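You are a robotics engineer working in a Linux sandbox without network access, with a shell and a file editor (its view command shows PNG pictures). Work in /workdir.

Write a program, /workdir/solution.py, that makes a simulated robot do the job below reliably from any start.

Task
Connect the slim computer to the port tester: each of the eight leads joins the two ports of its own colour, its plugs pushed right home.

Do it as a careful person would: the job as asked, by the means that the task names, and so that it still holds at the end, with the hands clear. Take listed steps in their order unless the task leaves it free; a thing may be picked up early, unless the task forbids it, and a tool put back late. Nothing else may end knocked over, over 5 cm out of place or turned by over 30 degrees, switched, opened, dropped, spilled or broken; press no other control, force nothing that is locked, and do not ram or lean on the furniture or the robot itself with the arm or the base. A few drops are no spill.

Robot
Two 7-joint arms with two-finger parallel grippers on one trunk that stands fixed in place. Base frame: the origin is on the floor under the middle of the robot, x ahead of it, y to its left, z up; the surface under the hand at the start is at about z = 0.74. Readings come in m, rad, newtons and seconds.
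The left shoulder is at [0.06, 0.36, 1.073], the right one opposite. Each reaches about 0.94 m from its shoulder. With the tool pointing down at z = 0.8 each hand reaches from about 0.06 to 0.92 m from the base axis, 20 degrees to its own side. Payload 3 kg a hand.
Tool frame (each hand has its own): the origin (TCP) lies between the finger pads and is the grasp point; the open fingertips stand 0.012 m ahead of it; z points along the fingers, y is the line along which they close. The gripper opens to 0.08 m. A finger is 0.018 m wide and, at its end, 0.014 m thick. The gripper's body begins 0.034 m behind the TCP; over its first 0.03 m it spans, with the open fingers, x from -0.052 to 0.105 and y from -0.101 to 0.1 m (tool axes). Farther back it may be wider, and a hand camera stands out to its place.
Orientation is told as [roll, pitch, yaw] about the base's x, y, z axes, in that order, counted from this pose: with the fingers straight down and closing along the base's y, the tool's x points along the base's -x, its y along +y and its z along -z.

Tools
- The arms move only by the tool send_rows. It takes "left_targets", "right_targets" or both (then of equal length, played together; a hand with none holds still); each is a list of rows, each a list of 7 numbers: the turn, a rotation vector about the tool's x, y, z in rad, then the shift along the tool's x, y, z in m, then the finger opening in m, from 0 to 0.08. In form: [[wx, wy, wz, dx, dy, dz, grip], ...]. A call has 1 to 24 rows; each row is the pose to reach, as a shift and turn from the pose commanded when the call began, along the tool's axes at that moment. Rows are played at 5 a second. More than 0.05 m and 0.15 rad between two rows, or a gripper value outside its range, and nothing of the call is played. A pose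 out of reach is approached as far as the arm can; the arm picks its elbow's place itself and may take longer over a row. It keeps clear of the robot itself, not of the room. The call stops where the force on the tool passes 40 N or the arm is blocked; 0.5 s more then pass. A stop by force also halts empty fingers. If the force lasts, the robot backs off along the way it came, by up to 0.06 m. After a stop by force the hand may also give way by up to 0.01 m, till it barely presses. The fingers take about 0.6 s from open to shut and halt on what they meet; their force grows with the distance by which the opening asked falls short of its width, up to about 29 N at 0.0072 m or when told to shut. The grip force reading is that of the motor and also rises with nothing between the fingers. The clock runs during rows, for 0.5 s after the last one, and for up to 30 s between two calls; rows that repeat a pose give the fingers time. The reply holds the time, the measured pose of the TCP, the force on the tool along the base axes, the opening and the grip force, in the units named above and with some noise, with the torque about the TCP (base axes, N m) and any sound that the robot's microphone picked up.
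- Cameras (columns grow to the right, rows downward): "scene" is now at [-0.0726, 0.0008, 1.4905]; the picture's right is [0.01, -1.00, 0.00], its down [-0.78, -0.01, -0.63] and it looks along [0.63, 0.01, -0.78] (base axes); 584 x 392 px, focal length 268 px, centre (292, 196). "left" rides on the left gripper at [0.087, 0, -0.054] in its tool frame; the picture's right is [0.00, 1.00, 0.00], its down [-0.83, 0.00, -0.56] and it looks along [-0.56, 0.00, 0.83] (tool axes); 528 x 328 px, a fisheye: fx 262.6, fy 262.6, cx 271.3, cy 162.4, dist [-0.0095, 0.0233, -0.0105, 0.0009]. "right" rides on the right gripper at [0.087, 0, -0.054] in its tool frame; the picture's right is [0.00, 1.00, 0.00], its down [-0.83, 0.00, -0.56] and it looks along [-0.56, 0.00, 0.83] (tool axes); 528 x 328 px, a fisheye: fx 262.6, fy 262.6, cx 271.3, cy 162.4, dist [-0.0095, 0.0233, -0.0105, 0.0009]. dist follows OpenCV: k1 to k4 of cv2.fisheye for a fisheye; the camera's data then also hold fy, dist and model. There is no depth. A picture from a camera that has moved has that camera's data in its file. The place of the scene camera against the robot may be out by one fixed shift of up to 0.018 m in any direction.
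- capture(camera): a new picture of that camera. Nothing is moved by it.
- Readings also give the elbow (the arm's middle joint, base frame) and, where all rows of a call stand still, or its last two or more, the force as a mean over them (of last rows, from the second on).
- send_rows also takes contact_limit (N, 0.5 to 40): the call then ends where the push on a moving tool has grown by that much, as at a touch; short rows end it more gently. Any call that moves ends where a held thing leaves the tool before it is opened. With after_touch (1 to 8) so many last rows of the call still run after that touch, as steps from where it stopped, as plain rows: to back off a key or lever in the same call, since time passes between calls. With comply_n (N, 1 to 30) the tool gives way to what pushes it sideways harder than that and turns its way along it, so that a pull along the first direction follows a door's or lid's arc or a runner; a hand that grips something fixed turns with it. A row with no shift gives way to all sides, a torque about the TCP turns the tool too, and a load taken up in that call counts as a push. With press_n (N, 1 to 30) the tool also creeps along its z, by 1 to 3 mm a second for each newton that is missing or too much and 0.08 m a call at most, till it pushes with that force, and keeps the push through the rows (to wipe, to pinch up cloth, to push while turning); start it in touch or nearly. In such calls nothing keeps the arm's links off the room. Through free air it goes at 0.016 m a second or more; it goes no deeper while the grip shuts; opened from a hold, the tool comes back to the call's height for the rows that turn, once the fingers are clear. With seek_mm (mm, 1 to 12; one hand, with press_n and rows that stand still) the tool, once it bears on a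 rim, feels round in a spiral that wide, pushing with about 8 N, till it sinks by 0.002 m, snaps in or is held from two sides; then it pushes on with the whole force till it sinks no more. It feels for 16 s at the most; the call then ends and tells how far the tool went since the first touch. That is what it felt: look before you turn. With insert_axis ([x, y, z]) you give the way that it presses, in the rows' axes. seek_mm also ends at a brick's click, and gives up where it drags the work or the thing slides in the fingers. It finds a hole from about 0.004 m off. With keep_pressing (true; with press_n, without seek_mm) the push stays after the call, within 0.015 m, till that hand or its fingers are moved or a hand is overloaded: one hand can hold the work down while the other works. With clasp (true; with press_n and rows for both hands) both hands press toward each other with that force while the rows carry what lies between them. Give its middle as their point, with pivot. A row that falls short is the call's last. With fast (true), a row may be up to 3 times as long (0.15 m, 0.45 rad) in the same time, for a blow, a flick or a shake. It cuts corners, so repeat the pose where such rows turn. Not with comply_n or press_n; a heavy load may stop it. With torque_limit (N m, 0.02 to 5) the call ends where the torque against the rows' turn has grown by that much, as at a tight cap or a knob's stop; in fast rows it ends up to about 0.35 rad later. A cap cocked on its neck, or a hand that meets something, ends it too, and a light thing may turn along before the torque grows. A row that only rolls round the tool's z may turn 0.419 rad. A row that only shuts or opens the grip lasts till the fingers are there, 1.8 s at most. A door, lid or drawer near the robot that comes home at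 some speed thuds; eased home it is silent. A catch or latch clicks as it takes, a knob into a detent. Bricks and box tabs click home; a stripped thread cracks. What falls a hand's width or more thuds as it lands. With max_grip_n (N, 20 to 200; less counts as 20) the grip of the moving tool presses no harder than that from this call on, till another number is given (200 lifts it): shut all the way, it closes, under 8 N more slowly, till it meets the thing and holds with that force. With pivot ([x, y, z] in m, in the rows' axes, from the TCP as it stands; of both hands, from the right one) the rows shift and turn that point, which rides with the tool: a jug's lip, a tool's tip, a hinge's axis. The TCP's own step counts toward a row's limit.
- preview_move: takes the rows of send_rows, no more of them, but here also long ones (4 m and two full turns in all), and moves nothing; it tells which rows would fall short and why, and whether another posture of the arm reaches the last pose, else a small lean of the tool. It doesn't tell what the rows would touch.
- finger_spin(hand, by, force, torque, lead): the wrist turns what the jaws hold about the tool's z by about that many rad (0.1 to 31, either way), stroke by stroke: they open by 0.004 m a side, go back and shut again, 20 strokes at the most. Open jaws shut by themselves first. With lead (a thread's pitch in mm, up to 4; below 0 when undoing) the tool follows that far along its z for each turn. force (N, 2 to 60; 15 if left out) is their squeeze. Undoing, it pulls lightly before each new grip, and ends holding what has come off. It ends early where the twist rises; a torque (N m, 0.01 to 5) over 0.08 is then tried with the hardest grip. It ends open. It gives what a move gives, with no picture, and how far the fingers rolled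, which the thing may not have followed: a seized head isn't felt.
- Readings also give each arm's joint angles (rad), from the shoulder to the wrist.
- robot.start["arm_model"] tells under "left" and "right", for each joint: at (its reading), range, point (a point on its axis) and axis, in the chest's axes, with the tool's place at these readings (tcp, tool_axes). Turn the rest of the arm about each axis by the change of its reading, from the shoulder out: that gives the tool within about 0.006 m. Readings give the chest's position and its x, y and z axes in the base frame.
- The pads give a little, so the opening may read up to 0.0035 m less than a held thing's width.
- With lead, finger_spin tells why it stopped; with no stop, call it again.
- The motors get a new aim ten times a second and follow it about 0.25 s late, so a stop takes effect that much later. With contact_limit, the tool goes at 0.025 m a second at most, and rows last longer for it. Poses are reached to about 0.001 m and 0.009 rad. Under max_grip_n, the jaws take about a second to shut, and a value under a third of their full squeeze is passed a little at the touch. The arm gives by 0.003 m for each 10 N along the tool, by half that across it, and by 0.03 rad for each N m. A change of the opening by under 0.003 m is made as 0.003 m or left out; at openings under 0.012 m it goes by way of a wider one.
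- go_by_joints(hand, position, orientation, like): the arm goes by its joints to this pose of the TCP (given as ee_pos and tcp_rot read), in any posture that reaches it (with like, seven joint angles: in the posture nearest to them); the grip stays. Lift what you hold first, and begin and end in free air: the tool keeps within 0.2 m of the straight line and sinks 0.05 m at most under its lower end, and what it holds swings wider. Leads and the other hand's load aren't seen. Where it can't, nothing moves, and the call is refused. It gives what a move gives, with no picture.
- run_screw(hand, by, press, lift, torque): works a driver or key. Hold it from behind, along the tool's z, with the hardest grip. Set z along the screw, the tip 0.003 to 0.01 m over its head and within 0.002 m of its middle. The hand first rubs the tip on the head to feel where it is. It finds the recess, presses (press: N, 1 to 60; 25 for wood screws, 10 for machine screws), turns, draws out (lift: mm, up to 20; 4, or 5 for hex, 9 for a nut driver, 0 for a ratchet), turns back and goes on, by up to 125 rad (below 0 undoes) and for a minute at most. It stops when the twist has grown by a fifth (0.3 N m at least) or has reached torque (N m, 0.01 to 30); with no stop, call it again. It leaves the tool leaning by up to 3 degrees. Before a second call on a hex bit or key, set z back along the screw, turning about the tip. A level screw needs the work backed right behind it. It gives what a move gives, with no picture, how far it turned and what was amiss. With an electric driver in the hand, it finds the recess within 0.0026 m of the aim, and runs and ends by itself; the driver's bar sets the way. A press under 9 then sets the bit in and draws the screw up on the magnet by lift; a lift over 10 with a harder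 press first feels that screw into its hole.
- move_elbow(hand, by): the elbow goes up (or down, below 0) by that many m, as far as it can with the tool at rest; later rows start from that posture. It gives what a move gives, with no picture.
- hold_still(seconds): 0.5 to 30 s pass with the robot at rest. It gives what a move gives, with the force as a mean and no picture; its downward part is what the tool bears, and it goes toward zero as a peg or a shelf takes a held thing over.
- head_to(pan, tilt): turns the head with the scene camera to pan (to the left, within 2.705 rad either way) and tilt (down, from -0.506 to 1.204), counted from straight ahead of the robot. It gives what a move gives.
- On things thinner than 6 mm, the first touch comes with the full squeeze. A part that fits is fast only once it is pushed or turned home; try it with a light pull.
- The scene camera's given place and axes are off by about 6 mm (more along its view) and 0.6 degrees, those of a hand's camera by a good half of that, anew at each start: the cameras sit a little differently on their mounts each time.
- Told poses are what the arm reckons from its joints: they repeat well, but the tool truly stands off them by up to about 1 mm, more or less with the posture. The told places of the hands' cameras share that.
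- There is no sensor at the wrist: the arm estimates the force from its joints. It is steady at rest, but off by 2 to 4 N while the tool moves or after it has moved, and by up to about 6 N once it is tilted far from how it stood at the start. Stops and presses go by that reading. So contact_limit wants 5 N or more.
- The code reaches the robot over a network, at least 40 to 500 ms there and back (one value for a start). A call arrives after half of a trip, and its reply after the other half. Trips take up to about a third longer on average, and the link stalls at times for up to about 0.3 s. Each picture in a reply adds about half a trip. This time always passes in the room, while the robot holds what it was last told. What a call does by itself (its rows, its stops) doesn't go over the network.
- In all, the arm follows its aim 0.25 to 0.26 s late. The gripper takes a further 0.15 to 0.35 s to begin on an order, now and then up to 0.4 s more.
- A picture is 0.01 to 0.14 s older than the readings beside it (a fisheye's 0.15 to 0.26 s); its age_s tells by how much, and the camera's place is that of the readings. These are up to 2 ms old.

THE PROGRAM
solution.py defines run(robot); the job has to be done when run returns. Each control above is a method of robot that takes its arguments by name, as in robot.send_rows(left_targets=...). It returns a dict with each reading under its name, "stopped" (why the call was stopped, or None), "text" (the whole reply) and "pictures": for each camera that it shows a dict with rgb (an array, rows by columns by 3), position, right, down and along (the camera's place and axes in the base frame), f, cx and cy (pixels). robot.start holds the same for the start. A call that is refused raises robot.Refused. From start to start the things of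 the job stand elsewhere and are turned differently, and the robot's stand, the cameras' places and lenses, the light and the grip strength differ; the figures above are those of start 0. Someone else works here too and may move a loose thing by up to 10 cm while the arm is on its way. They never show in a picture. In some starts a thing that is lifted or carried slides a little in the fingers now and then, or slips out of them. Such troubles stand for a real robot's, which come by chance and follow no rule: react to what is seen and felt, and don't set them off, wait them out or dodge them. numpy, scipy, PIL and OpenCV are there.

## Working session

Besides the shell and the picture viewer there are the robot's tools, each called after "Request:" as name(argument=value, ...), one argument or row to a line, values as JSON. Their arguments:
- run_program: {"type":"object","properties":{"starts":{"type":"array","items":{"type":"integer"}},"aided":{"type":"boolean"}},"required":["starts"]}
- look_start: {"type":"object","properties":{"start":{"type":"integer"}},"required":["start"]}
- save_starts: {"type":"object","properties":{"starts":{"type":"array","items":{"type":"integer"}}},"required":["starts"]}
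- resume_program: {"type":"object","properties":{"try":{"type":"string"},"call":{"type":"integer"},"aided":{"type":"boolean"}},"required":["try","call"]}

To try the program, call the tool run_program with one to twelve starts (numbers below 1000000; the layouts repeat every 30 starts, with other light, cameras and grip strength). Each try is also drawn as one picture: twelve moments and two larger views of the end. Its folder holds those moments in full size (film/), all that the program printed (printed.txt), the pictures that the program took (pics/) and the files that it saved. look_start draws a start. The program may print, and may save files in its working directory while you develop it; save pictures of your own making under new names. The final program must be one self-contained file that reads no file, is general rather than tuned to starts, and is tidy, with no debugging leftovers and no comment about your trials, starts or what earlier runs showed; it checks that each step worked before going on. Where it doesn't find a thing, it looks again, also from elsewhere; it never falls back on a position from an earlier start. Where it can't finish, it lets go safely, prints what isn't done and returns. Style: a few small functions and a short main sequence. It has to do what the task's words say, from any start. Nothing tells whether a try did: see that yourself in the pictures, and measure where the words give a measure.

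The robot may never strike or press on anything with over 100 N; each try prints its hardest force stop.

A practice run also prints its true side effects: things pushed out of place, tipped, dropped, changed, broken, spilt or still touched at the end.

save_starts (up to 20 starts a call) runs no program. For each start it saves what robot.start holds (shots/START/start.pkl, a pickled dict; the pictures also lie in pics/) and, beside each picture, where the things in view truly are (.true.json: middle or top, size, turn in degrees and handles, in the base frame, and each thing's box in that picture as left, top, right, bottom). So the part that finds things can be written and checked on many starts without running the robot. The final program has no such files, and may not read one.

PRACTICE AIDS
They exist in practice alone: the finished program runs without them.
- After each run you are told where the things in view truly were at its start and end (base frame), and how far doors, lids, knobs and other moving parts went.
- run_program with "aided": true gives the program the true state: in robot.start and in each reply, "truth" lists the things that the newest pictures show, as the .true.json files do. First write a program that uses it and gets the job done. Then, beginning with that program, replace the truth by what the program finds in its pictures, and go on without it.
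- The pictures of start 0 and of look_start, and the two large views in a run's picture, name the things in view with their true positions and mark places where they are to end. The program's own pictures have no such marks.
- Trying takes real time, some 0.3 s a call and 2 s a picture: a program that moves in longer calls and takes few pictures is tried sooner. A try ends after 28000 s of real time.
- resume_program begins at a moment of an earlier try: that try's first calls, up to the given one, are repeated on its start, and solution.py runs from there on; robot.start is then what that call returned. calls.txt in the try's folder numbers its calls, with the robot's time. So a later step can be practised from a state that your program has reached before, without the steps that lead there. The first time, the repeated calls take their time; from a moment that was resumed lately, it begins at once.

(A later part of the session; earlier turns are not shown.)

```bash
cd /workdir; cat dev/p5_look.py dev/p6_ways.py
```

```text
# ---------------------------------------------------------------- looking at the table

def table_plan(hand, views, frame, xs, ys, step):
    """A plan of the table and the plugs on it, leaving out the boxes and what is plugged into them."""
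    for view in views:
        for owner in (hand, hand.other):
            view.hide(owner.box, [-0.002, BOX_DEPTH], np.linspace(-0.5, 0.5, 5) * BOX_WIDTH, [0.003 - PORT_HEIGHT, TOP])
            for colour in owner.home:
                view.hide(owner.port(colour), [-0.04, 0], np.array([-0.5, 0.5]) * (KINDS[colour].width + 0.003), [-0.007, 0.007])
    plan = Plan(views, hand.edge, frame, xs, ys, step)
    plugs = sorted(find_plugs(plan, COLOURS), key=lambda plug: -plug.score)
    plugs = [plug for plug in plugs if abs(local(hand.middle(), plug.frame[:3, 3])[1]) < ROOM + 0.02]
    for plug in plugs:
        if plug.score > CLEAR:
            plan.mark(plug)
    dump_plan(plan, plugs)  # dbg
    return plan, plugs


def port_is_empty(hand, view, colour):
    kind = KINDS[colour]
    back = grid(np.linspace(0.003 - kind.body, -0.01, 4), [-0.002, 0, 0.002], [kind.height / 2 - 0.002])
    grey = table_grey(view.rgb[20:200]) * (0.8 if colour == "black" else 1)
    seen = likeness(view.colour_at(place(hand.port(colour), back)), grey)[:, COLOURS.index(colour)].mean()
    if seen < 0.6: note("EMPTY?", hand.side, colour, seen)  # dbg
    return seen < 0.25


def look_down(hands, back, aside):
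    spots = {hand: hand.middle() @ pose(-back, hand.out * aside, 0.17, pitch=0.35) for hand in hands}
    for hand in hands:
        hand.grip = OPEN
    move({hand: [hand.above(0.15), spot] for hand, spot in spots.items()}, rest=2)
    return [hand.look() for hand in hands]


def find_edge(hands):
    """Find the table's front edge, where its grey gives way to the dark floor."""
    lines = [hands[0].middle() @ pose(yaw=yaw) @ pose(back) for yaw in np.linspace(-0.2, 0.2, 41) for back in np.arange(-0.4, -0.24, 0.002)]
    contrast = 0
    for hand, view in zip(hands, look_down(hands, 0.19, 0.25)):
        marks = grid([-0.008, -0.002, 0.002, 0.008], hand.out * np.linspace(0.05, 0.4, 20), [0])
        light = view.colour_at(np.array([place(line, marks) for line in lines])).mean(-1).reshape(-1, 4, 20)
        contrast += np.median(light[:, 2:].sum(1) - light[:, :2].sum(1), 1)
    for hand in hands:
        hand.edge = lines[contrast.argmax()]
    note("table edge", hands[0].numbers(hands[0].edge), contrast.max())  # dbg


def survey(hands):
    """Look over the whole table with both hands, and again from elsewhere if a plug is missing."""
    views = look_down(hands, 0.19, 0.25) + look_down(hands, 0.03, 0.25)
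    for hand, view in zip(hands, views[2:]):
        if follow_box(hand, view):
            hand.home -= {colour for colour in hand.home if port_is_empty(hand, view, colour)}
    loose = Counter(colour for hand in hands for colour in COLOURS if colour not in hand.home)
    area = hands[0].middle(), (-0.36, 0.12), (-ROOM - 0.05, ROOM + 0.05), 0.001
    plan, plugs = table_plan(hands[0], views, *area)
    if loose - Counter(plug.colour for plug in plugs if plug.score > CLEAR):
        plan, plugs = table_plan(hands[0], views + look_down(hands, 0.02, 0.34) + look_down(hands, 0.12, 0.19), *area)
    return plan, plugs


def overlap(hand, plan, plugs):
    """How far the right and the left end of the hand's box stand over the leads; a hidden stretch is taken as straight."""
    depths = [(-1, -1)]
    for colour in {plug.colour for plug in plugs}:
        points = np.vstack([trace(plan, colour, plug.frame)[0] for plug in plugs if plug.colour == colour])
        x, y, _ = local(level(hand.box), points).T
        depths.append(np.interp([-BOX_WIDTH / 2, BOX_WIDTH / 2], np.sort(y), x[np.argsort(y)]))
    return np.max(depths, 0)


def examine(hand, plug):
    """Look at a plug from close by, from two sides: its exact pose and a plan of what lies round it."""
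    spot, views = pose(*plug.frame[:2, 3], TABLE + 0.1, yaw=heading(plug.frame)), []
    stand = spot @ (pose(-0.045, yaw=np.pi) if np.cos(heading(spot) - hand.bearing(spot)) < -0.7 else pose(0.03))
    for side in (-1, 1):
        hand.go(hand.off_shoulder(stand @ pose(0, side * 0.06, pitch=0.3)), rest=2)
        note("   joints", hand.joints)  # dbg
        views.append(hand.look())
    plan, plugs = table_plan(hand, views, spot, (-0.13, 0.06), (-0.08, 0.08), 0.0007)
    for seen in plugs:
        if seen.colour == plug.colour and apart(seen.frame, spot) < 0.045:
            return settled(fit_plug(views, seen), plan), plan
    return None, plan


def settled(plug, plan):
    """The plug, laid level on the table unless it is seen to rest on something."""
    kind, half = KINDS[plug.colour], standing_height(plug) / 2
    ends = place(plug.frame, [(0, 0, 0), (-kind.body, 0, 0)])[:, 2] - TABLE - half
    beneath = place(level(plug.frame), grid(np.arange(-0.055, kind.tip, 0.002), np.linspace(-1, 1, 12) * (kind.width / 2 + 0.003), [0]))
    note("fit", plug.colour, round(plug.score, 2), plug.frame[:3, 3], angles(plug.frame), round(crowding(plan, plug.colour, beneath), 1), np.round(ends * 1000, 1))  # dbg
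    if ends.max() > (0.002 if crowding(plan, plug.colour, beneath) > 0.3 else 0.005):
        return plug
    return plug._replace(frame=pose(*plug.frame[:2, 3], TABLE + half, roll=on_edge(plug) * np.pi / 2, yaw=heading(plug.frame)))


def crowding(plan, colour, points):
    """0 where no other lead lies at these points, 1 for a cable and 3 for a plug."""
    plugs, cables = (np.sort(plan.foreign(layer, colour, points))[-6:].mean() for layer in (plan.thick, plan.like))
    return float(2 * ramp(plugs, 0.25, 0.6) + ramp(cables, 0.25, 0.6))
# ---------------------------------------------------------------- ways to get at a plug

Way = namedtuple("Way", "deed cost frame width end direct", defaults=(None, None, False))


def grasp_at(plan, plug, back, pitch):
    """The grasp so far behind a plug's shoulder; it costs more where the fingers come down on other leads."""
    kind = KINDS[plug.colour]
    width = kind.width if back < kind.body + FINGER_WIDE / 2 else RELIEF_WIDTH
    x, y, z = place(plug.frame, (-back, 0, 0))
    beside = width / 2 + np.linspace(0.002, FINGER_THICK + 0.005, 12)
    crowd = crowding(plan, plug.colour, place(level(plug.frame), grid(np.linspace(-0.011, 0.011, 12) - back, np.r_[-beside, beside], [0])))
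    tips = max(z - standing_height(plug) / 2 + 0.0015, min(TABLE + CABLE, z - 0.0017) if crowd > 0.3 else 0)
    z = tips + FINGER_TIP * np.cos(pitch) + FINGER_WIDE / 2 * np.sin(pitch)
    return Way("move", crowd + 0.6 * pitch, pose(x, y, z, pitch=pitch, yaw=heading(plug.frame)), width)


def overhung(hand, frame):
    """Whether the cables of plugs that are home may hang over a place."""
    offsets = [local(owner.port(colour), frame[:3, 3]) * (1, owner.out, 1) for owner in (hand, hand.other) for colour in owner.home]
    return any(ahead > -0.1 and -0.12 < outward < 0.04 for ahead, outward, _ in offsets)


def has_wide_neighbour(hand, colour):
    """Whether a plug that is home leaves no room for a finger beside this one's body."""
    beside = [KINDS[other].width for other in hand.home if abs(hand.order.index(other) - hand.order.index(colour)) == 1]
    return PORT_PITCH - (KINDS[colour].width + max(beside, default=0)) / 2 < FINGER_THICK + 0.0008


def grasps(hand, plan, plug):
    """The grasps that the hand has room for: to insert the plug with, or only to move it."""
    body, by_relief = KINDS[plug.colour].body, has_wide_neighbour(hand, plug.colour)
    backs = [body - 0.005, body - 0.009, body - 0.001, body - 0.012, body + 0.002, 0.006, 0.001, body + FINGER_WIDE / 2 + 0.002]
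    for rank, back in enumerate(backs):
        options = (grasp_at(plan, plug, back, pitch) for pitch in (0, 0.17, 0.34, 0.5) if pitch < 0.17 + 40 * back)
        way = next((way for way in options if hand.fits(way.frame)), None)
        if way:
            way = way._replace(cost=way.cost * (1 + 2 * overhung(hand, way.frame)))
            pitch, on_relief = angles(way.frame)[1] - angles(plug.frame)[1], way.width == RELIEF_WIDTH
            yield way._replace(cost=way.cost + 0.03 * rank + 1.2 + on_relief)
            most = 0.12 if on_relief else -1 if by_relief else min((back - 0.013) / 0.024, 0.4)
            direct = -0.35 < pitch < most and not on_edge(plug)
            if (direct or pitch < 0.1 and back > 0.022 and not on_relief) and not beside_box(hand, plug):
                extra = 0.5 * (on_relief and not by_relief) if direct else 0.9 - 30 * min(back - 0.022, 0.005)
                yield way._replace(deed="insert", cost=way.cost + 0.03 * rank + extra, direct=direct)


def nearest_box(hand, plug):
    return level(min(hand.box, hand.other.box, key=lambda box: apart(box, plug.frame)))


def beside_box(hand, plug):
    """Whether a plug lies so far back that its lead passes under a box."""
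    return local(nearest_box(hand, plug), place(plug.frame, (-0.04, 0, 0)))[0] > -0.005


def rakes(hand, plan, plug):
    """The strokes of the fingertips that draw a plug away from a box, if it lies too near one to be grasped."""
    kind, box = KINDS[plug.colour], nearest_box(hand, plug)
    held = pose(*place(plug.frame, (-0.03, 0, 0))[:2], TABLE + 0.0135, yaw=heading(plug.frame))
    clear = [length for length in np.arange(0, 0.16, 0.005) if hand.fits(pose(*-length * box[:3, 0]) @ held, 0.004)]
    if not clear or clear[0] == 0 or beside_box(hand, plug):
        return
    far_side = local(box, place(plug.frame, grid([-0.036, 0], [-kind.width / 2, kind.width / 2], [0])))[:, 0].max()
    ahead, side, _ = local(box, place(plug.frame, (-0.02, 0, 0)))
    lane = grid(np.arange(ahead - clear[0] - 0.035, far_side + 0.025, 0.002), side + np.linspace(-0.02, 0.035, 14) * hand.out, [0])
    crowd, on_top = crowding(plan, plug.colour, place(box, lane)), standing_height(plug) - 0.002
    for cost, near_edge, height in ((0.8, far_side + 0.004, 0.005), (1.0, far_side + 0.001, 0.005), (1.3, ahead - 0.003, on_top),
                                    (1.4, ahead - 0.009, on_top), (1.5, ahead - 0.014, on_top)):
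        starts = (box @ pose(near_edge, side, TABLE + height - box[2, 3], pitch=pitch) @ pose(FINGER_WIDE / 2, 0, FINGER_TIP) for pitch in (0, -0.2, -0.4))
        start = next(filter(hand.fits, starts), None)
        if start is not None:
            yield Way("rake", cost + crowd + 6 * overhung(hand, held), start, end=pose(*-(clear[0] + 0.022) * box[:3, 0]) @ start)


def tugs(hand, plan, plug):
    """The grasps of a plug's cable that draw the plug out into the open."""
    points, along = trace(plan, plug.colour, plug.frame @ pose(-0.04))
    spots = place(hand.middle(), grid(np.arange(-0.28, -0.13, 0.02), hand.out * np.arange(-0.1, 0.35, 0.02), [0]))
    toward = plug.frame[:3, 3] - spots
    span = np.linalg.norm(spots - hand.other.lead_end(plug.colour)[:3, 3], axis=1)
    for length in np.arange(0.02, min(along.max() - 0.03, 0.25), 0.015):
        ahead, behind = (points[np.argsort(abs(along - length - side))[:5]].mean(0) for side in (-0.008, 0.008))
        frame = pose(*(ahead + behind)[:2] / 2, TABLE + FINGER_TIP + 0.001, yaw=np.arctan2(*(ahead - behind)[1::-1]))
        share = ((length + 0.04) / np.linalg.norm(toward, axis=1, keepdims=True)).clip(0, 1)
        lands = local(hand.middle(), spots + share * toward)
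        misplaced = abs(lands[:, 0] + 0.2) + 0.2 * abs(hand.out * lands[:, 1] - 0.27) + 9 * (span + length - min(along.max(), LEAD - 0.03)).clip(0)
        best = misplaced.argmin()
        footprint = place(frame, grid(np.linspace(-0.011, 0.011, 12), np.linspace(-0.026, 0.026, 27), [0]))
        if hand.fits(frame, 0.003) and np.linalg.norm(points - frame[:3, 3], axis=1).min() < 0.008 and misplaced[best] < 0.25:
            end = pose(*spots[best, :2], TABLE + 0.025, yaw=np.arctan2(*toward[best, 1::-1]))
            yield Way("tug", 2.5 + 12 * misplaced[best] + 2 * crowding(plan, plug.colour, footprint), frame, CABLE, end)


def cheapest(hand, plug, ways, barred):
    """The best of the ways to deal with a plug; a deed grows dearer each time it is tried."""
    ways = [way._replace(cost=way.cost + 0.8 * hand.tries[plug.colour, way.deed]) for way in ways]
    return min((way for way in ways if not (barred and way.deed == "insert")), key=lambda way: way.cost, default=None)


def free_spot(hand, plan, colour):
    """A place on the table where a plug has room round it, can be grasped and keeps its lead nearly straight."""
    spots = place(hand.middle(), grid(np.arange(-0.29, -0.035, 0.005), hand.out * np.arange(0.1, 0.4, 0.01), [0]))
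    facing = pose(yaw=heading(hand.middle()) + hand.out * np.pi / 2)
    worth = -0.05 * np.linalg.norm(spots - hand.aim[:3, 3], axis=1)
    for layer, enough, length in ((plan.like, 0.03, 0.04), (plan.thick, 0.04, 0.04), (plan.thick, 0.015, 0.14)):
        taken = (np.delete(layer, COLOURS.index(colour), -1).max(-1) > 0.4) | (plan.seen == 0)
        room = cv2.distanceTransform(np.uint8(~taken), cv2.DIST_L2, 3) * plan.step
        worth += plan.read(room, spots[:, None] + place(facing, grid(-np.arange(0, length + 0.01, 0.02), [0], [0]))).min(1).clip(0, enough)
    span = np.linalg.norm(place(facing, (-0.04, 0, 0)) + spots - hand.other.lead_end(colour)[:3, 3], axis=1)
    least, most = (0.35, LEAD - 0.1) if hand.other.held or colour in hand.other.home else (LEAD - 0.06, LEAD - 0.01)
    worth -= 0.5 * (span - most).clip(0) + 0.15 * (least - span).clip(0)
    spots = [pose(*spot) @ facing for spot in spots[np.argsort(-worth)[:600]]]
    return next((spot for spot in spots if hand.fits(spot @ pose(-0.035, 0, 0.013), 0.012)), spots[0])
```

```bash
cd /workdir; cat dev/p7_handle.py dev/p8_main.py; cat dev/e7.py dev/dbg.py dev/mk.sh dev/res.sh dev/xres.sh
```

```text
# ---------------------------------------------------------------- handling a plug

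Held = namedtuple("Held", "colour frame width square ready")


def seize(hand, plug, way):
    """Come down on a plug and shut the fingers; tell whether they hold it."""
    hand.grip = way.width + 0.006
    hand.go(hand.above(0.09), raised(way.frame, 0.075))
    if not hand.reach(raised(way.frame, 0.016)):
        return False
    hand.go(way.frame, step=0.003, rest=1, contact_limit=9)
    miss = between(way.frame, hand.tool)
    note("down", np.round(miss * 1000, 1), hand.force, hand.joints)  # dbg
    if np.linalg.norm(miss[:3]) > 0.0025:
        hand.look()  # dbg
        spread(hand)
        hand.look()  # dbg
        return False
    return shut_on(hand, plug, way)


def shut_on(hand, plug, way):
    """Shut the fingers and note how the plug sits in them."""
    kind, frame = KINDS[plug.colour], plug.frame
    if way.width == RELIEF_WIDTH:
        grip_relief(hand)
        frame = frame @ pose(kind.body + FINGER_WIDE / 2 + 0.0005 + local(frame, hand.tool[:3, 3])[0])
    else:
        hand.set_grip(0)
    frame = np.linalg.inv(hand.tool) @ frame
    (x, _, z), (roll, pitch, _) = frame[:3, 3], angles(frame)
    square = -0.0018 < hand.width - way.width < 0.0008
    hand.held = Held(plug.colour, pose(x, 0, z, roll * (way.width == RELIEF_WIDTH and abs(roll) < 0.3), pitch), hand.width, square, square and way.direct)
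    note("took", hand.side, plug.colour, hand.width, np.array([x, z, roll, pitch]), hand.force)  # dbg
    if not square: hand.look()  # dbg
    return holds(hand)


def grip_relief(hand):
    """Shut the fingers on a strain relief, right up against the plug's body, where it is thickest."""
    last = 0
    for _ in range(3):
        hand.set_grip(RELIEF_WIDTH + 0.003)
        hand.go(hand.aim @ pose(0.003), step=0.002, rest=1)
        hand.set_grip(0)
        note("   relief", hand.width)  # dbg
        if hand.width > RELIEF_WIDTH - 0.0005 or hand.width < last + 0.00015:
            break
        last = hand.width


def spread(hand):
    """Draw aside whatever the fingertips have come down on."""
    hand.go(raised(hand.tool, -0.002))
    hand.set_grip(hand.width + 0.04)


def holds(hand):
    return hand.held is not None and hand.width > 0.0045 and abs(hand.width - hand.held.width) < 0.0015


def carrying(hand, frame):
    """The hand's pose that puts the held plug at a frame."""
    return frame @ np.linalg.inv(hand.held.frame)


def let_go(hand):
    hand.set_grip(np.clip(hand.width + 0.006, 0.012, OPEN))
    hand.held = None
    hand.go(raised(hand.aim, 0.02), step=0.008)


def put_down(hand, spot):
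    """Carry the held plug low over the table, first away from the boxes, and lay it down."""
    kind = KINDS[hand.held.colour]
    at = carrying(hand, pose(*spot[:2, 3], TABLE + (kind.height if hand.held.square else kind.width) / 2 + 0.0005, yaw=heading(spot)))
    over = raised(at, 0.055)
    clear = pose(min(over[0, 3], hand.aim[0, 3]), hand.aim[1, 3], over[2, 3], pitch=angles(hand.aim)[1], yaw=heading(hand.aim))
    hand.go(clear, over, raised(at, 0.015), step=0.02)
    hand.go(at, step=0.004, contact_limit=8)
    hand.lies[hand.held.colour] = spot
    note("put", hand.numbers(at), np.round(between(at, hand.tool) * 1000, 1), hand.width)  # dbg


def rake(hand, way):
    hand.grip = 0.006
    hand.go(hand.above(0.11), raised(way.frame, 0.1))
    if hand.reach(raised(way.frame, 0.02)):
        hand.go(way.frame, step=0.004, rest=1, contact_limit=12)
        note("rake down", np.round(between(way.frame, hand.tool) * 1000, 1), hand.force, round(apart(way.frame, way.end), 3))  # dbg
        hand.look()  # dbg
        hand.go(raised(way.end, max(hand.tool[2, 3] - way.end[2, 3] - 0.002, 0)), step=0.008, contact_limit=20)
        hand.look()  # dbg
    hand.go(raised(hand.aim, 0.015), step=0.005)


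def tug(hand, way):
    hand.grip = 0.018
    if hand.go(hand.above(0.11), raised(way.frame, 0.09), raised(way.frame, 0.02), step=0.03):
        hand.go(way.frame, step=0.003, rest=1, contact_limit=9)
        hand.set_grip(0)
        note("tug", hand.width, np.round(between(way.frame, hand.tool) * 1000, 1), hand.numbers(way.frame), hand.numbers(way.end))  # dbg
        hand.look()  # dbg
        if hand.width > 0.0015:
            hand.go(raised(hand.aim, 0.012), way.end, step=0.005, contact_limit=8)
        hand.look()  # dbg


def ease_back(hand, plan, plugs):
    """If the hand's box stands on a lead, push it back just far enough; tell whether it did."""
    right, left = overlap(hand, plan, plugs)
    lifted = hand.box[2, 3] - TABLE - PORT_HEIGHT
    length = min(max(right, left, 0) + 0.01, 0.036 - apart(hand.box, hand.first_box))
    note("overlap", hand.side, np.round(np.array([right, left, lifted, length]) * 1000, 1))  # dbg
    if hand.home or hand.tries["box"] == 3 or length < 0.005 or lifted < 0.002 and max(right, left) < -0.003:
        return False
    hand.tries["box"] += 1
    touch = level(hand.box) @ pose(0, np.clip(left - right, -0.04, 0.04), 0.016)
    before, after = (touch @ pose(ahead, pitch=-0.5) @ pose(-FINGER_WIDE / 2, 0, FINGER_TIP) for ahead in (-0.01, length + 0.004))
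    park(hand.other)
    hand.grip = 0
    hand.go(hand.above(0.15), raised(before, 0.07), before, step=0.025)
    hand.go(after, step=0.003, rest=1)
    note("shoved", np.round((hand.tool - after)[:3, 3] * 1000, 1), hand.force)  # dbg
    hand.go(before, step=0.015)
    return True


def regrip(hand):
    """The other hand takes the held plug by its nose, which squares it, turns it flat if it is on edge and gives it back."""
    helper, colour = hand.other, hand.held.colour
    kind, meeting = KINDS[colour], hand.middle() @ pose(-0.17, hand.out * 0.12, 0.13, pitch=-0.75, yaw=-hand.out * np.pi / 2)
    overlap = min(-np.linalg.inv(hand.held.frame)[0, 3] - FINGER_WIDE / 2 - 0.006, 0.014)
    nose = pose(FINGER_TIP - overlap, pitch=np.pi / 2) @ pose(yaw=hand.out * np.pi / 2)
    helper.grip = 0.032
    if not (hand.go(hand.above(0.12), carrying(hand, meeting), step=0.025, rest=2) and holds(hand)):
        return False
    meeting = hand.tool @ hand.held.frame
    if helper.go(meeting @ pose(0.07) @ nose, step=0.03) and helper.reach(meeting @ nose):
        helper.set_grip(0)
        note("regrip", helper.width, hand.width, np.round(between(meeting @ nose, helper.tool) * 1000, 1), helper.force, helper.joints, hand.joints)  # dbg
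        helper.look()  # dbg
        if helper.width > kind.height - 0.003:
            hand.set_grip(0.032)
            hand.held = None
            helper.go(helper.aim, rest=2)
            turn = hand.out * np.pi / 2 * (not kind.round and helper.width > (kind.width + kind.height) / 2 - 0.0007)
            helper.go(*(helper.aim @ pose(yaw=yaw) for yaw in np.linspace(0, turn, 14)), rest=2)
            plug = Plug(colour, helper.tool @ np.linalg.inv(nose @ pose(yaw=turn)), 1)
            by_relief = has_wide_neighbour(hand, colour)
            back = kind.body + FINGER_WIDE / 2 + 0.002 if by_relief else max(kind.body - 0.005, overlap + FINGER_WIDE / 2 + 0.006)
            way = Way("insert", 0, plug.frame @ pose(-back, 0, FINGER_TIP - 0.005), RELIEF_WIDTH if by_relief else kind.width, direct=True)
            hand.reach(way.frame)
            note("regrip2", helper.width, turn, helper.joints)  # dbg
            hand.look()  # dbg
            shut_on(hand, plug, way)
        helper.set_grip(0.032)
    helper.go(helper.aim @ pose(z=0.07), step=0.015)
    park(helper)
    return holds(hand) and hand.held.ready and gather([hand])


def gather(hands):
    """Carry the held plugs together to where they wait in front of their boxes."""
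    waits = {hand: carrying(hand, hand.middle() @ pose(-0.13, hand.out * 0.22, 0.09, yaw=hand.out * 0.6)) for hand in hands}
    return move({hand: [pose(*0.2 * (wait - hand.aim)[:2, 3]) @ hand.above(0.09), wait] for hand, wait in waits.items()}, step=0.025)


def check_grip(hand, view):
    """Allow for what the held plug has moved in the fingers; tell whether it is fit to be inserted."""
    held = hand.held
    higher, roll, ragged = front_edge(view, Plug(held.colour, hand.tool @ held.frame, 1))
    note("   edge", round(higher * 1000, 1), round(roll, 3), round(ragged * 1000, 2))  # dbg
    flat, doubt = not KINDS[held.colour].round, 0.01 if hand.width < 0.007 else 0.025
    higher, roll = higher - np.clip(higher, -0.0007, 0.0007), roll - np.clip(roll, -doubt, doubt)
    hand.held = held._replace(frame=held.frame @ pose(z=higher, roll=flat * roll))
    return not flat or ragged < 0.00025


def push(hand, home):
    """Push the held plug straight in, step by step, and wiggle it if it jams; tell how far it is past home."""
    axis, idle, rim = hand.box[:3, 0], hand.force, 0.002 - KINDS[hand.held.colour].tip
    ahead = depth = (hand.aim - home)[:3, 3] @ axis
    jams = 0
    for _ in range(20):
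        force, gain = (idle - hand.force) @ axis, (hand.tool - home)[:3, 3] @ axis - depth
        depth, jams = depth + gain, jams + 1 if force > 16.5 and gain < 0.0005 else 0
        note("   push", np.round(ahead * 1000, 1), np.round((hand.tool - home)[:3, 3] @ hand.box[:3, :3] * 1000, 1), np.round(hand.force @ hand.box[:3, :3], 1), hand.width, jams)  # dbg
        if depth > 0.0035 or jams == 3 or force > (12 if "snap" in hand.heard else 11 if depth < rim else 30):
            break
        if jams:
            hand.go(*(pose(*hand.box[:3, 1:3] @ (np.cos(t), 1.5 * np.sin(t)) * 0.0012) @ hand.aim for t in np.arange(9) * np.pi / 4), hand.aim)
        step = np.clip((20 - force) / 2800, 0, 0.002)
        ahead += step
        if not hand.go(raised(pose(*ahead * axis) @ home, SAG * max(force + 1400 * step, 0)), rest=1):
            break
    return depth


def feel_way_in(hand):
    """Try the port's middle and then round it; tell whether the plug snapped home."""
    colour, hand.heard = hand.held.colour, ""
    for offset in ((0, 0), (0, 0.0015), (0, -0.0015), (0.0015, 0), (-0.0015, 0)):
        port = hand.port(colour) @ pose(0, *offset)
        if not hand.reach(carrying(hand, port @ pose(-KINDS[colour].tip - 0.002))) or not holds(hand):
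            break
        depth = push(hand, carrying(hand, port))
        hand.go(hand.tool, rest=1)
        note("pushed", hand.side, colour, offset, round(depth * 1000, 1), hand.heard)  # dbg
        if "snap" in hand.heard or depth > 0:
            break
        hand.look()  # dbg
    return "snap" in hand.heard


def plug_in(hand):
    """Put the held plug into its port, let go of it and park; if it will not snap home, go back to wait."""
    colour = hand.held.colour
    tip = KINDS[colour].tip
    hover = raised(carrying(hand, hand.port(colour) @ pose(-0.025)), 0.065)
    if hand.go(hover, step=0.03, rest=2) and holds(hand):
        view = hand.look()
        if follow_box(hand, view) and check_grip(hand, view):
            hand.go(carrying(hand, hand.port(colour) @ pose(-tip - 0.008)), step=0.015)
            if feel_way_in(hand):
                hand.set_grip(max(hand.width + 0.0031, 0.016 if hand.width < 0.007 else 0.012))
                hand.held = None
                hand.home.add(colour)
                hand.go(raised(hand.aim, 0.024), step=0.004)
                note("   off", hand.force)  # dbg
                park(hand)
                return True
            hand.go(carrying(hand, hand.port(colour) @ pose(-tip - 0.012)), step=0.005)
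    gather([hand])
    return False
# ---------------------------------------------------------------- the job

End = namedtuple("End", "hand plug way")


def loose_plugs(hands, plan, plugs, colour):
    """Each hand's loose plug of a lead. One that isn't seen is taken to be where its cable goes out of sight."""
    free = [hand for hand in hands if colour not in hand.home]
    likely = sorted((plug for plug in plugs if free and plug.colour == colour),
                    key=lambda plug: -plug.score - min(trace(plan, colour, plug.frame)[1].max(), 0.3))
    seen = sorted(likely[:len(free)], key=lambda plug: -plug.frame[1, 3])
    if len(seen) < len(free) and seen and local(hands[0].middle(), seen[0].frame[:3, 3])[1] < 0:
        free.reverse()
    found = dict(zip(free, seen))
    for hand in free:
        if hand not in found:
            points, along = trace(plan, colour, hand.other.lead_end(colour))
            found[hand] = Plug(colour, pose(*points[along.argmax()], yaw=heading(hand.box) + hand.out * np.pi / 2) @ pose(0.04), 0)
        hand.lies[colour] = found[hand].frame
    return found


def loose_ends(hands, plan, plugs):
    """The loose plugs that a hand can get at, each with the best way."""
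    for colour in COLOURS:
        found = loose_plugs(hands, plan, plugs, colour)
        cramped = len(found) == 2 and apart(*(plug.frame for plug in found.values())) < 0.42
        for hand, plug in found.items():
            ways = [*grasps(hand, plan, plug), *rakes(hand, plan, plug)] if plug.score else []
            way = cheapest(hand, plug, [*ways, *tugs(hand, plan, plug)], cramped)
            note("  end", colour, hand.side, round(plug.score, 2), np.round([*local(hand.middle(), plug.frame[:3, 3])[:2], heading(plug.frame)], 3), *((way.deed, round(way.cost, 2)) if way else ["NO WAY"]))  # dbg
            if way:
                yield End(hand, plug, way)


def job_cost(job, ends):
    """First a lead that is half in, then whatever frees a plug from the boxes, then the easy and near leads."""
    hand, plug, way = job[0]
    ahead, aside, _ = local(hand.middle(), [end.plug.frame[:3, 3] for end in job]).T
    cost = max(end.way.cost + 4 * max(1.1 - end.plug.score, 0) for end in job) - 4 * abs(aside).mean() - 3 * ahead.max()
    cost -= 8 * (plug.colour in hand.other.home) + 4 * beside_box(hand, plug) + 1.2 * (ahead.max() > -0.145)
    if way.deed != "insert":
        return cost - 5 * (ahead.max() > -0.125)
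    return cost + 0.7 * any(end.plug.colour != plug.colour and local(hand.middle(), end.plug.frame[:3, 3])[0] > -0.145
                            and end.hand.out * local(end.hand.port(plug.colour), end.plug.frame[:3, 3])[1] < 0.07 for end in ends)


def next_job(hands, plan, plugs):
    """The ends to take next: all the loose ends of one lead, or one end that has to be freed first."""
    ends = list(loose_ends(hands, plan, plugs))
    jobs = [[end] for end in ends if end.way.deed != "insert"]
    for colour in COLOURS:
        ready = [end for end in ends if end.plug.colour == colour and end.way.deed == "insert"]
        if ready and len(ready) == sum(colour not in hand.home for hand in hands):
            jobs.append(sorted(ready, key=lambda end: -end.way.cost))
    return min(jobs, key=lambda job: job_cost(job, ends), default=None)


def take_up(end, plan):
    """Look closely at a plug and lift it, or draw it into the open; tell whether it is held to be inserted."""
    hand, plug, way = end
    note("JOB", hand.side, plug.colour, way.deed, round(way.cost, 2))  # dbg
    if way.deed != "tug":
        plug, near = examine(hand, plug)
        way = plug and cheapest(hand, plug, [*grasps(hand, near, plug), *rakes(hand, plan, plug)], way.deed != "insert")
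        note("WAY", way and (way.deed, round(way.cost, 2), way.width, np.round(between(level(plug.frame), way.frame)[[0, 2, 4]], 4)))  # dbg
    hand.tries.update((end.plug.colour, deed) for deed in ([way.deed] if way else ["insert", "move", "rake"]))
    if way and way.deed in ("rake", "tug"):
        (rake if way.deed == "rake" else tug)(hand, way)
    elif way and seize(hand, plug, way):
        return hand.go(raised(hand.aim, 0.03), step=0.008) and holds(hand) and way.deed == "insert"
    return False


def lay_aside(hand, plan):
    if holds(hand):
        put_down(hand, free_spot(hand, plan, hand.held.colour))
    let_go(hand)
    park(hand)


def do_job(job, plan):
    """Take the ends and plug them in; one that will not go in is gripped anew with the help of the other hand."""
    hands = [end.hand for end in job]
    park(hands[0].other)
    taken = all(take_up(end, plan) for end in job) and gather(hands)
    if taken:
        hands = [hand for hand in hands if not (holds(hand) and hand.held.ready and plug_in(hand))]
    for hand in hands:
        helped = taken and not hand.other.held
        if not (helped and any(holds(hand) and regrip(hand) and plug_in(hand) for _ in range(2))):
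            lay_aside(hand, plan)


def find_boxes(hands):
    park(*hands)
    for hand in hands:
        looks = [pose(x, hand.out * y, TABLE + 0.26) for x, y in ((0.55, 0.16), (0.62, 0.1), (0.48, 0.22), (0.66, 0.2))]
        found = any(study_box(hand, look) for look in looks)
        park(hand)
        if not found:
            return False
    return True


def run(robot):
    hands = left, right = Hand(robot, "left"), Hand(robot, "right")
    left.other, right.other = right, left
    if not resumed(hands) and not find_boxes(hands):
        return
    find_edge(hands)
    for _ in range(LIMIT):
        plan, plugs = survey(hands)
        if any(ease_back(hand, plan, plugs) for hand in hands):
            continue
        job = next_job(hands, plan, plugs)
        if job is None:
            break
        do_job(job, plan)
        checkpoint(hands)  # dbg
    park(*hands)
    for hand in hands:
        missing = [colour for colour in COLOURS if colour not in hand.home]
        if missing:
            print(f"Not plugged in on the {hand.side}:", ", ".join(missing))


LIMIT, SCENES, RESUME = 22, False, None


# ---- development wrapper
import pickle as _pk, time as _tm, traceback as _tb
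np.set_printoptions(precision=4, suppress=True, linewidth=170)
_LOG = open("log.txt", "w")
_PICS = {}
_STATE = {"calls": 0, "t": 0.0, "last": {}}
_print = print
def note(*a):
    _print(f"[{_STATE['calls']} t={_STATE['t']:.0f} p{len(_PICS)}]", *a, file=_LOG, flush=True)
class _Spy:
    def __init__(s, r): s._r = r; s.start = r.start; s.Refused = r.Refused; _STATE["last"] = r.start
    def __getattr__(s, name):
        f = getattr(s._r, name)
        def call(**kw):
            rep = f(**kw); _STATE["calls"] += 1
            if name == "capture":
                c = kw["camera"]; p = dict(rep["pictures"][c]); l = _STATE["last"]
                if c != "scene": p.update(tcp=l[c + "_ee_pos"], rot=l[c + "_tcp_rot"], w=l[c + "_width"])
                p["truth"] = rep.get("truth"); p["side"] = c
                _PICS[f"{len(_PICS)}"] = p
            elif "time" in rep and "left_ee_pos" in rep:
                _STATE["t"] = rep["time"]; _STATE["last"] = rep
                odd = [l for l in rep["text"].split("\n") if l and not l.startswith(("left_", "right_", "time", "chest", "head", "truth", "left j", "right j", "stops so"))]
                if odd: note("   reply:", " | ".join(odd)[:400])
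            return rep
        return call
_run = run
def run(robot):
    try: _run(_Spy(robot))
    except Exception: _print(_tb.format_exc()[-1500:])
    finally: _pk.dump(_PICS, open("pics.pkl", "wb"))
print = note
def dump_plan(plan, plugs):
    im = np.uint8(np.clip(plan.rgb / plan.sum, 0, 255)).copy()
    tints = np.array([k.tint for k in KINDS.values()]); tints[0] = (0, 1.4, 1.4)
    im2 = np.uint8(np.clip(plan.like @ tints * 170, 0, 255))
    im = np.ascontiguousarray(im[::-1, ::-1]); im2 = np.ascontiguousarray(im2[::-1, ::-1])
    for p in plugs:
        kd = KINDS[p.colour]
        uv = np.array(im.shape[1::-1]) - 1 - plan.cells(place(p.frame, [(0, kd.width / 2, 0), (-kd.body, kd.width / 2, 0), (-kd.body, -kd.width / 2, 0), (0, -kd.width / 2, 0), (kd.tip, 0, 0)]))
        cv2.polylines(im2, [np.int32(uv * 8)], True, (255, 255, 255), 1, cv2.LINE_AA, 3)
        cv2.putText(im2, f"{p.colour[:3]}{p.score:.2f}", tuple(np.int32(uv[0] + (-20, -12))), 0, .4, (255, 255, 255), 1)
    tag = "s" if plan.step > 0.0009 else "e"
    cv2.imwrite(f"{tag}{len(_PICS):03d}.jpg", np.hstack([im, im2])[..., ::-1], [1, 92])
def snap_scene(hand):
    if SCENES: hand.robot.capture(camera="scene")
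def checkpoint(hands):
    note("CHECKPOINT", _STATE["calls"], [(h.mount.round(6).tolist(), h.numbers(h.box).round(6).tolist(), h.order, sorted(h.home)) for h in hands])
def resumed(hands):
    if not RESUME: return False
    for h, (m, b, o, home) in zip(hands, RESUME):
        h.mount, h.box, h.order, h.home = np.array(m), pose(*b), o, set(home); h.first_box = h.box
    return True
#!/bin/bash
cd /workdir
out=""
for f in dev/p[0-9]_*.py; do [ -n "$out" ] && out+=$'\n\n\n'; out+="$(cat $f)"; done
echo "$out" > tmp/lib.py
cp tmp/lib.py solution.py
[ -n "$1" ] && cat dev/$1.py >> solution.py
cat dev/dbg.py >> solution.py
python3 -m py_compile solution.py
#!/bin/bash
# res.sh RUN CALL LIMIT : build for resuming at a checkpoint
cd /workdir
R=$(grep "CHECKPOINT $2 " runs/$1/log.txt | sed "s/.*CHECKPOINT $2 //")
[ -z "$R" ] && { echo no such checkpoint; exit 1; }
printf "\n\nLIMIT, SCENES, RESUME = $3, False, %s\n" "$R" > dev/e9.py
dev/mk.sh e9
#!/bin/bash
# xres.sh RUN CALL XFILE : experiment from a checkpoint
cd /workdir
R=$(grep "CHECKPOINT $2 " runs/$1/log.txt | sed "s/.*CHECKPOINT $2 //")
printf "\n\nLIMIT, SCENES, RESUME = 1, False, %s\n" "$R" > dev/e9.py
cat dev/$3.py >> dev/e9.py
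dev/mk.sh e9
```

```bash
cd /workdir; ls runs; grep -h -E "\] (left|right) [0-9.]+ [a-z]{24}" runs/0[23]*/log.txt | sed -E 's/\[[^]]*\] (left|right) ([0-9.]+) [a-z]+ \[[^]]*\]/\1/' | cut -c1-110; cat dev/t_survey.py; cat dev/jobs.py
```

```text
002_start1
003_start0
004_start0
005_start0
006_start0
007_start0
008_start30
008_start31
008_start32
008_start33
008_start34
008_start35
008_start36
008_start37
008_start38
008_start39
008_start40
008_start41
009_start31
009_start33
009_start34
010_start31
010_start34
010_start38
011_start37
012_start67
013_start68
014_start60
015_start60
016_start60
017_start60
017_start64
018_start60
018_start66
019_start66
020_start60
021_start60
022_start60
023_start60
024_start90
024_start96
025_start90
026_start90
027_start90
028_start90
029_start91
029_start93
030_start91
031_start91
032_start91
033_start94
033_start95
left [ 0.6147  0.1827  0.7815 -0.0004  0.001  -0.0579] 0.15 [1.0, 0.8, 0.9, 0.8, 1.0, 0.8, 0.8]
right [ 0.6084 -0.1236  0.7822 -0.0009 -0.0013 -0.1066] 0.17 [0.9, 0.8, 0.9, 0.9, 0.9, 0.9, 0.8]
left [ 0.7009  0.1143  0.7819  0.0031 -0.0016  0.1455] 0.16 [1.0, 0.8, 0.9, 0.9, 1.0, 0.8, 0.8]
right [ 0.7105 -0.1815  0.7819  0.0039  0.0011  0.0504] 0.12 [1.0, 0.7, 0.9, 0.9, 1.0, 0.9, 0.8]
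left [0.7559 0.2105 0.7853 0.0042 0.0193 0.1441] 0.2 [1.0, 0.8, 0.9, 0.9, 1.0, 0.8, 0.9]
right [ 0.7724 -0.0795  0.7815  0.0003  0.0064 -0.0005] 0.12 [1.0, 0.9, 1.0, 1.0, 1.0, 1.0, 0.8]
left [ 0.7724  0.1208  0.7813 -0.0018  0.0065 -0.0055] 0.19 [1.0, 0.8, 0.9, 0.9, 1.0, 0.8, 0.8]
right [ 0.7362 -0.1755  0.7859  0.0027  0.0328  0.0488] 0.25 [0.9, 0.9, 0.9, 0.9, 1.0, 0.9, 0.8]
left [ 0.6225  0.2207  0.7811 -0.0009  0.0012 -0.0088] 0.19 [1.0, 0.9, 0.9, 1.0, 1.0, 0.9, 0.9]
right [ 0.5995 -0.0767  0.7863  0.001   0.0229  0.0538] 0.19 [1.0, 0.9, 1.0, 0.9, 1.0, 1.0, 0.8]
left [ 0.6228  0.2193  0.7808 -0.0028  0.0071 -0.0023] 0.21 [1.0, 0.8, 1.0, 1.0, 1.0, 0.9, 0.9]
right [ 0.6204 -0.0745  0.7819 -0.0013  0.0026 -0.021 ] 0.16 [1.0, 0.9, 1.0, 1.0, 1.0, 1.0, 0.8]
import pickle,re,sys,os,time
exec(open('/workdir/tmp/lib.py').read())
np.set_printoptions(precision=3,suppress=True,linewidth=170)
def note(*a): pass
def dump_plan(*a): pass
class R: start={"arm_model":{s:{"point":[[0.06,y,1.07]]} for s,y in (("left",.36),("right",-.36))},"text":""}
for s in ("left","right"): R.start.update({f"{s}_ee_pos":[0,0,0],f"{s}_tcp_rot":[0,0,0],f"{s}_wrist_force":[0,0,0],f"{s}_width":.08,f"{s}_joint angles":[0]*7})
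def view(h,p):
    class Q:
        def capture(s,camera): return {"pictures":{camera:p}}
    h.robot=Q(); h.tool=pose(*p['tcp'],*p['rot']); h.width=p['w']; return h.look()
def states(run):
    P=pickle.load(open(f'/workdir/runs/{run}/pics.pkl','rb'))
    hands=L,Rr=Hand(R,"left"),Hand(R,"right"); L.other,Rr.other=Rr,L
    for l in open(f'/workdir/runs/{run}/log.txt'):
        m=re.match(r'\[(\d+) t=\d+ p(\d+)\] CHECKPOINT \d+ (.*)',l)
        if not m: continue
        k=int(m[2])
        if str(k+3) not in P: continue
        for h,(mo,b,o,home) in zip(hands,eval(m[3])): h.mount,h.box,h.order,h.home=np.array(mo),pose(*b),o,set(home)
        yield m[1],k,hands,[view(hands[i%2],P[str(k+i)]) for i in range(4)]
if __name__=='__main__':
  for run in sys.argv[1:]:
    for call,k,hands,views in states(run):
        if hands[0].edge is None:
            look_down=lambda *a: views[:2]
            find_edge(hands); print(run,'edge',hands[0].numbers(hands[0].edge), hands[0].box[:2,3],hands[1].box[:2,3])
        for h,v in zip(hands,views[2:]): follow_box(h,v)
        t=time.time(); plan,plugs=table_plan(hands[0],views,hands[0].middle(),(-0.36,0.12),(-ROOM-.05,ROOM+.05),.001); out=[]
        for c in COLOURS:
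            n=sum(c not in h.home for h in hands)
            if not n: continue
            sc=sorted([(round(p.score+min(trace(plan,c,p.frame)[1].max(),.3)-.3,2),*np.round(local(hands[0].middle(),p.frame[:3,3])[:2],2).tolist()) for p in plugs if p.colour==c],reverse=True)
            sc=[(float(s[0]),)+s[1:] for s in sc]
            if len(sc)<n or sc[n-1][0]<1.25 or (len(sc)>n and sc[n][0]>0.95): out.append(f'{c[:3]}{n}{sc[max(n-2,0):n+1]}')
        print(' ',call,k+4,round(time.time()-t,1),*out)
import sys,re
# one line per job
for run in sys.argv[1:]:
    print('==',run); cur=''
    for l in open(f'/workdir/runs/{run}/log.txt'):
        m=re.match(r'\[(\d+) t=\d+ p(\d+)\] (.*)',l)
        if not m: continue
        c,p,t=m.groups(); t=re.sub(r' +',' ',t).strip().replace('[ ','[').replace(' ]',']')
        if t.startswith('JOB'):
            if cur: print(cur)
            w=t.split(); cur=f'{c} p{p} {w[1][0].upper()}{w[2][:3]} {w[3]} {w[4]}:'
        elif t.startswith('fit'):
            w=t.split(); cur+=f' fit{w[2]}'; ro=float(re.findall(r'-?[\d.]+',t.split('[')[2])[0]); cur+=f' roll{ro:.1f}' if abs(ro)>.15 else ''
            e=[float(x) for x in re.findall(r'-?[\d.]+',t[t.rindex('['):])]
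            if max(e)>2.2: cur+=f' up{e}'
        elif t.startswith('WAY'):
            m=re.match(r"WAY \('(\w+)', (?:np.float64\()?([-\d.]+)\)?, ([\d.]+), array\(\[(.*)\]",t)
            if m:
                v=[float(x) for x in m[4].split(',')]; cur+=f' {m[1]}({m[2]} b{-v[0]*1000:.0f}'+(f' p{v[2]:.2f}' if abs(v[2])>.01 else '')+')'
            elif 'rake' in t: cur+=' rake'
            else: cur+=' NOWAY'
        elif t.startswith('down') or t.startswith('rake down'):
            z=float(re.findall(r'-?[\d.]+',t)[2]); cur+=f' dn{z}' if abs(z)>1 else ''
            if t.startswith('rake'): cur+=' len'+t.split()[-1]
        elif t.startswith('took'): cur+=f' w{float(t.split()[3])*1000:.1f}'
        elif t.startswith('pushed'):
            w=t.replace(', ',',').split(); cur+=f' {"OK" if "snap" in t else "x"}{w[4]}'
        elif t.startswith('push '):
            if t.endswith(' 1') and not cur.endswith('~'): cur+=' ~'
        elif t.startswith('put'): cur+=' put'
        elif t.startswith('relief'): cur+=f' r{float(t.split()[1])*1000:.1f}'
        elif t.startswith('edge'): cur+=' e'+'/'.join(t.split()[1:3])+('!' if float(t.split()[3])>.25 else '')
        elif t.startswith(('regrip','tug')): cur+=' '+' '.join(t.split()[:2])
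        elif t.startswith('reply'):
            if 'heard: snap' not in t or '|' in t: cur+=' <'+re.sub(r'the commanded pose.*','',t[7:]).replace('heard: ','')[:70]+'>'
        elif t.startswith('box'):
            v=[float(x) for x in re.findall(r'-?[\d.]+',t[t.index('['):t.index(']')])]
            if max(map(abs,v[:3]))>1.5 or abs(v[5])>15 or int(t.split()[2])<90: cur+=f' BOX{t.split()[1][0]}{t.split()[2]}{[v[0],v[1],v[2],v[5]]}'
        elif t.startswith('end') :
            if 'NO WAY' in t: cur+=' noway:'+t.split()[2][0].upper()+t.split()[1][:3]
        elif t.startswith(('CHECK','joints')): pass
        elif t.startswith('overlap') and int(c)>50 and float(re.findall(r'-?[\d.]+',t)[2])<1.5: pass
        elif t.startswith('off'):
            v=[abs(float(x)) for x in re.findall(r'-?[\d.]+',t)]; cur+=' '+t if max(v)>4 else ''
        else:
            if cur: print(cur); cur=''
            print('  ',c,t[:150])
    if cur: print(cur)
```

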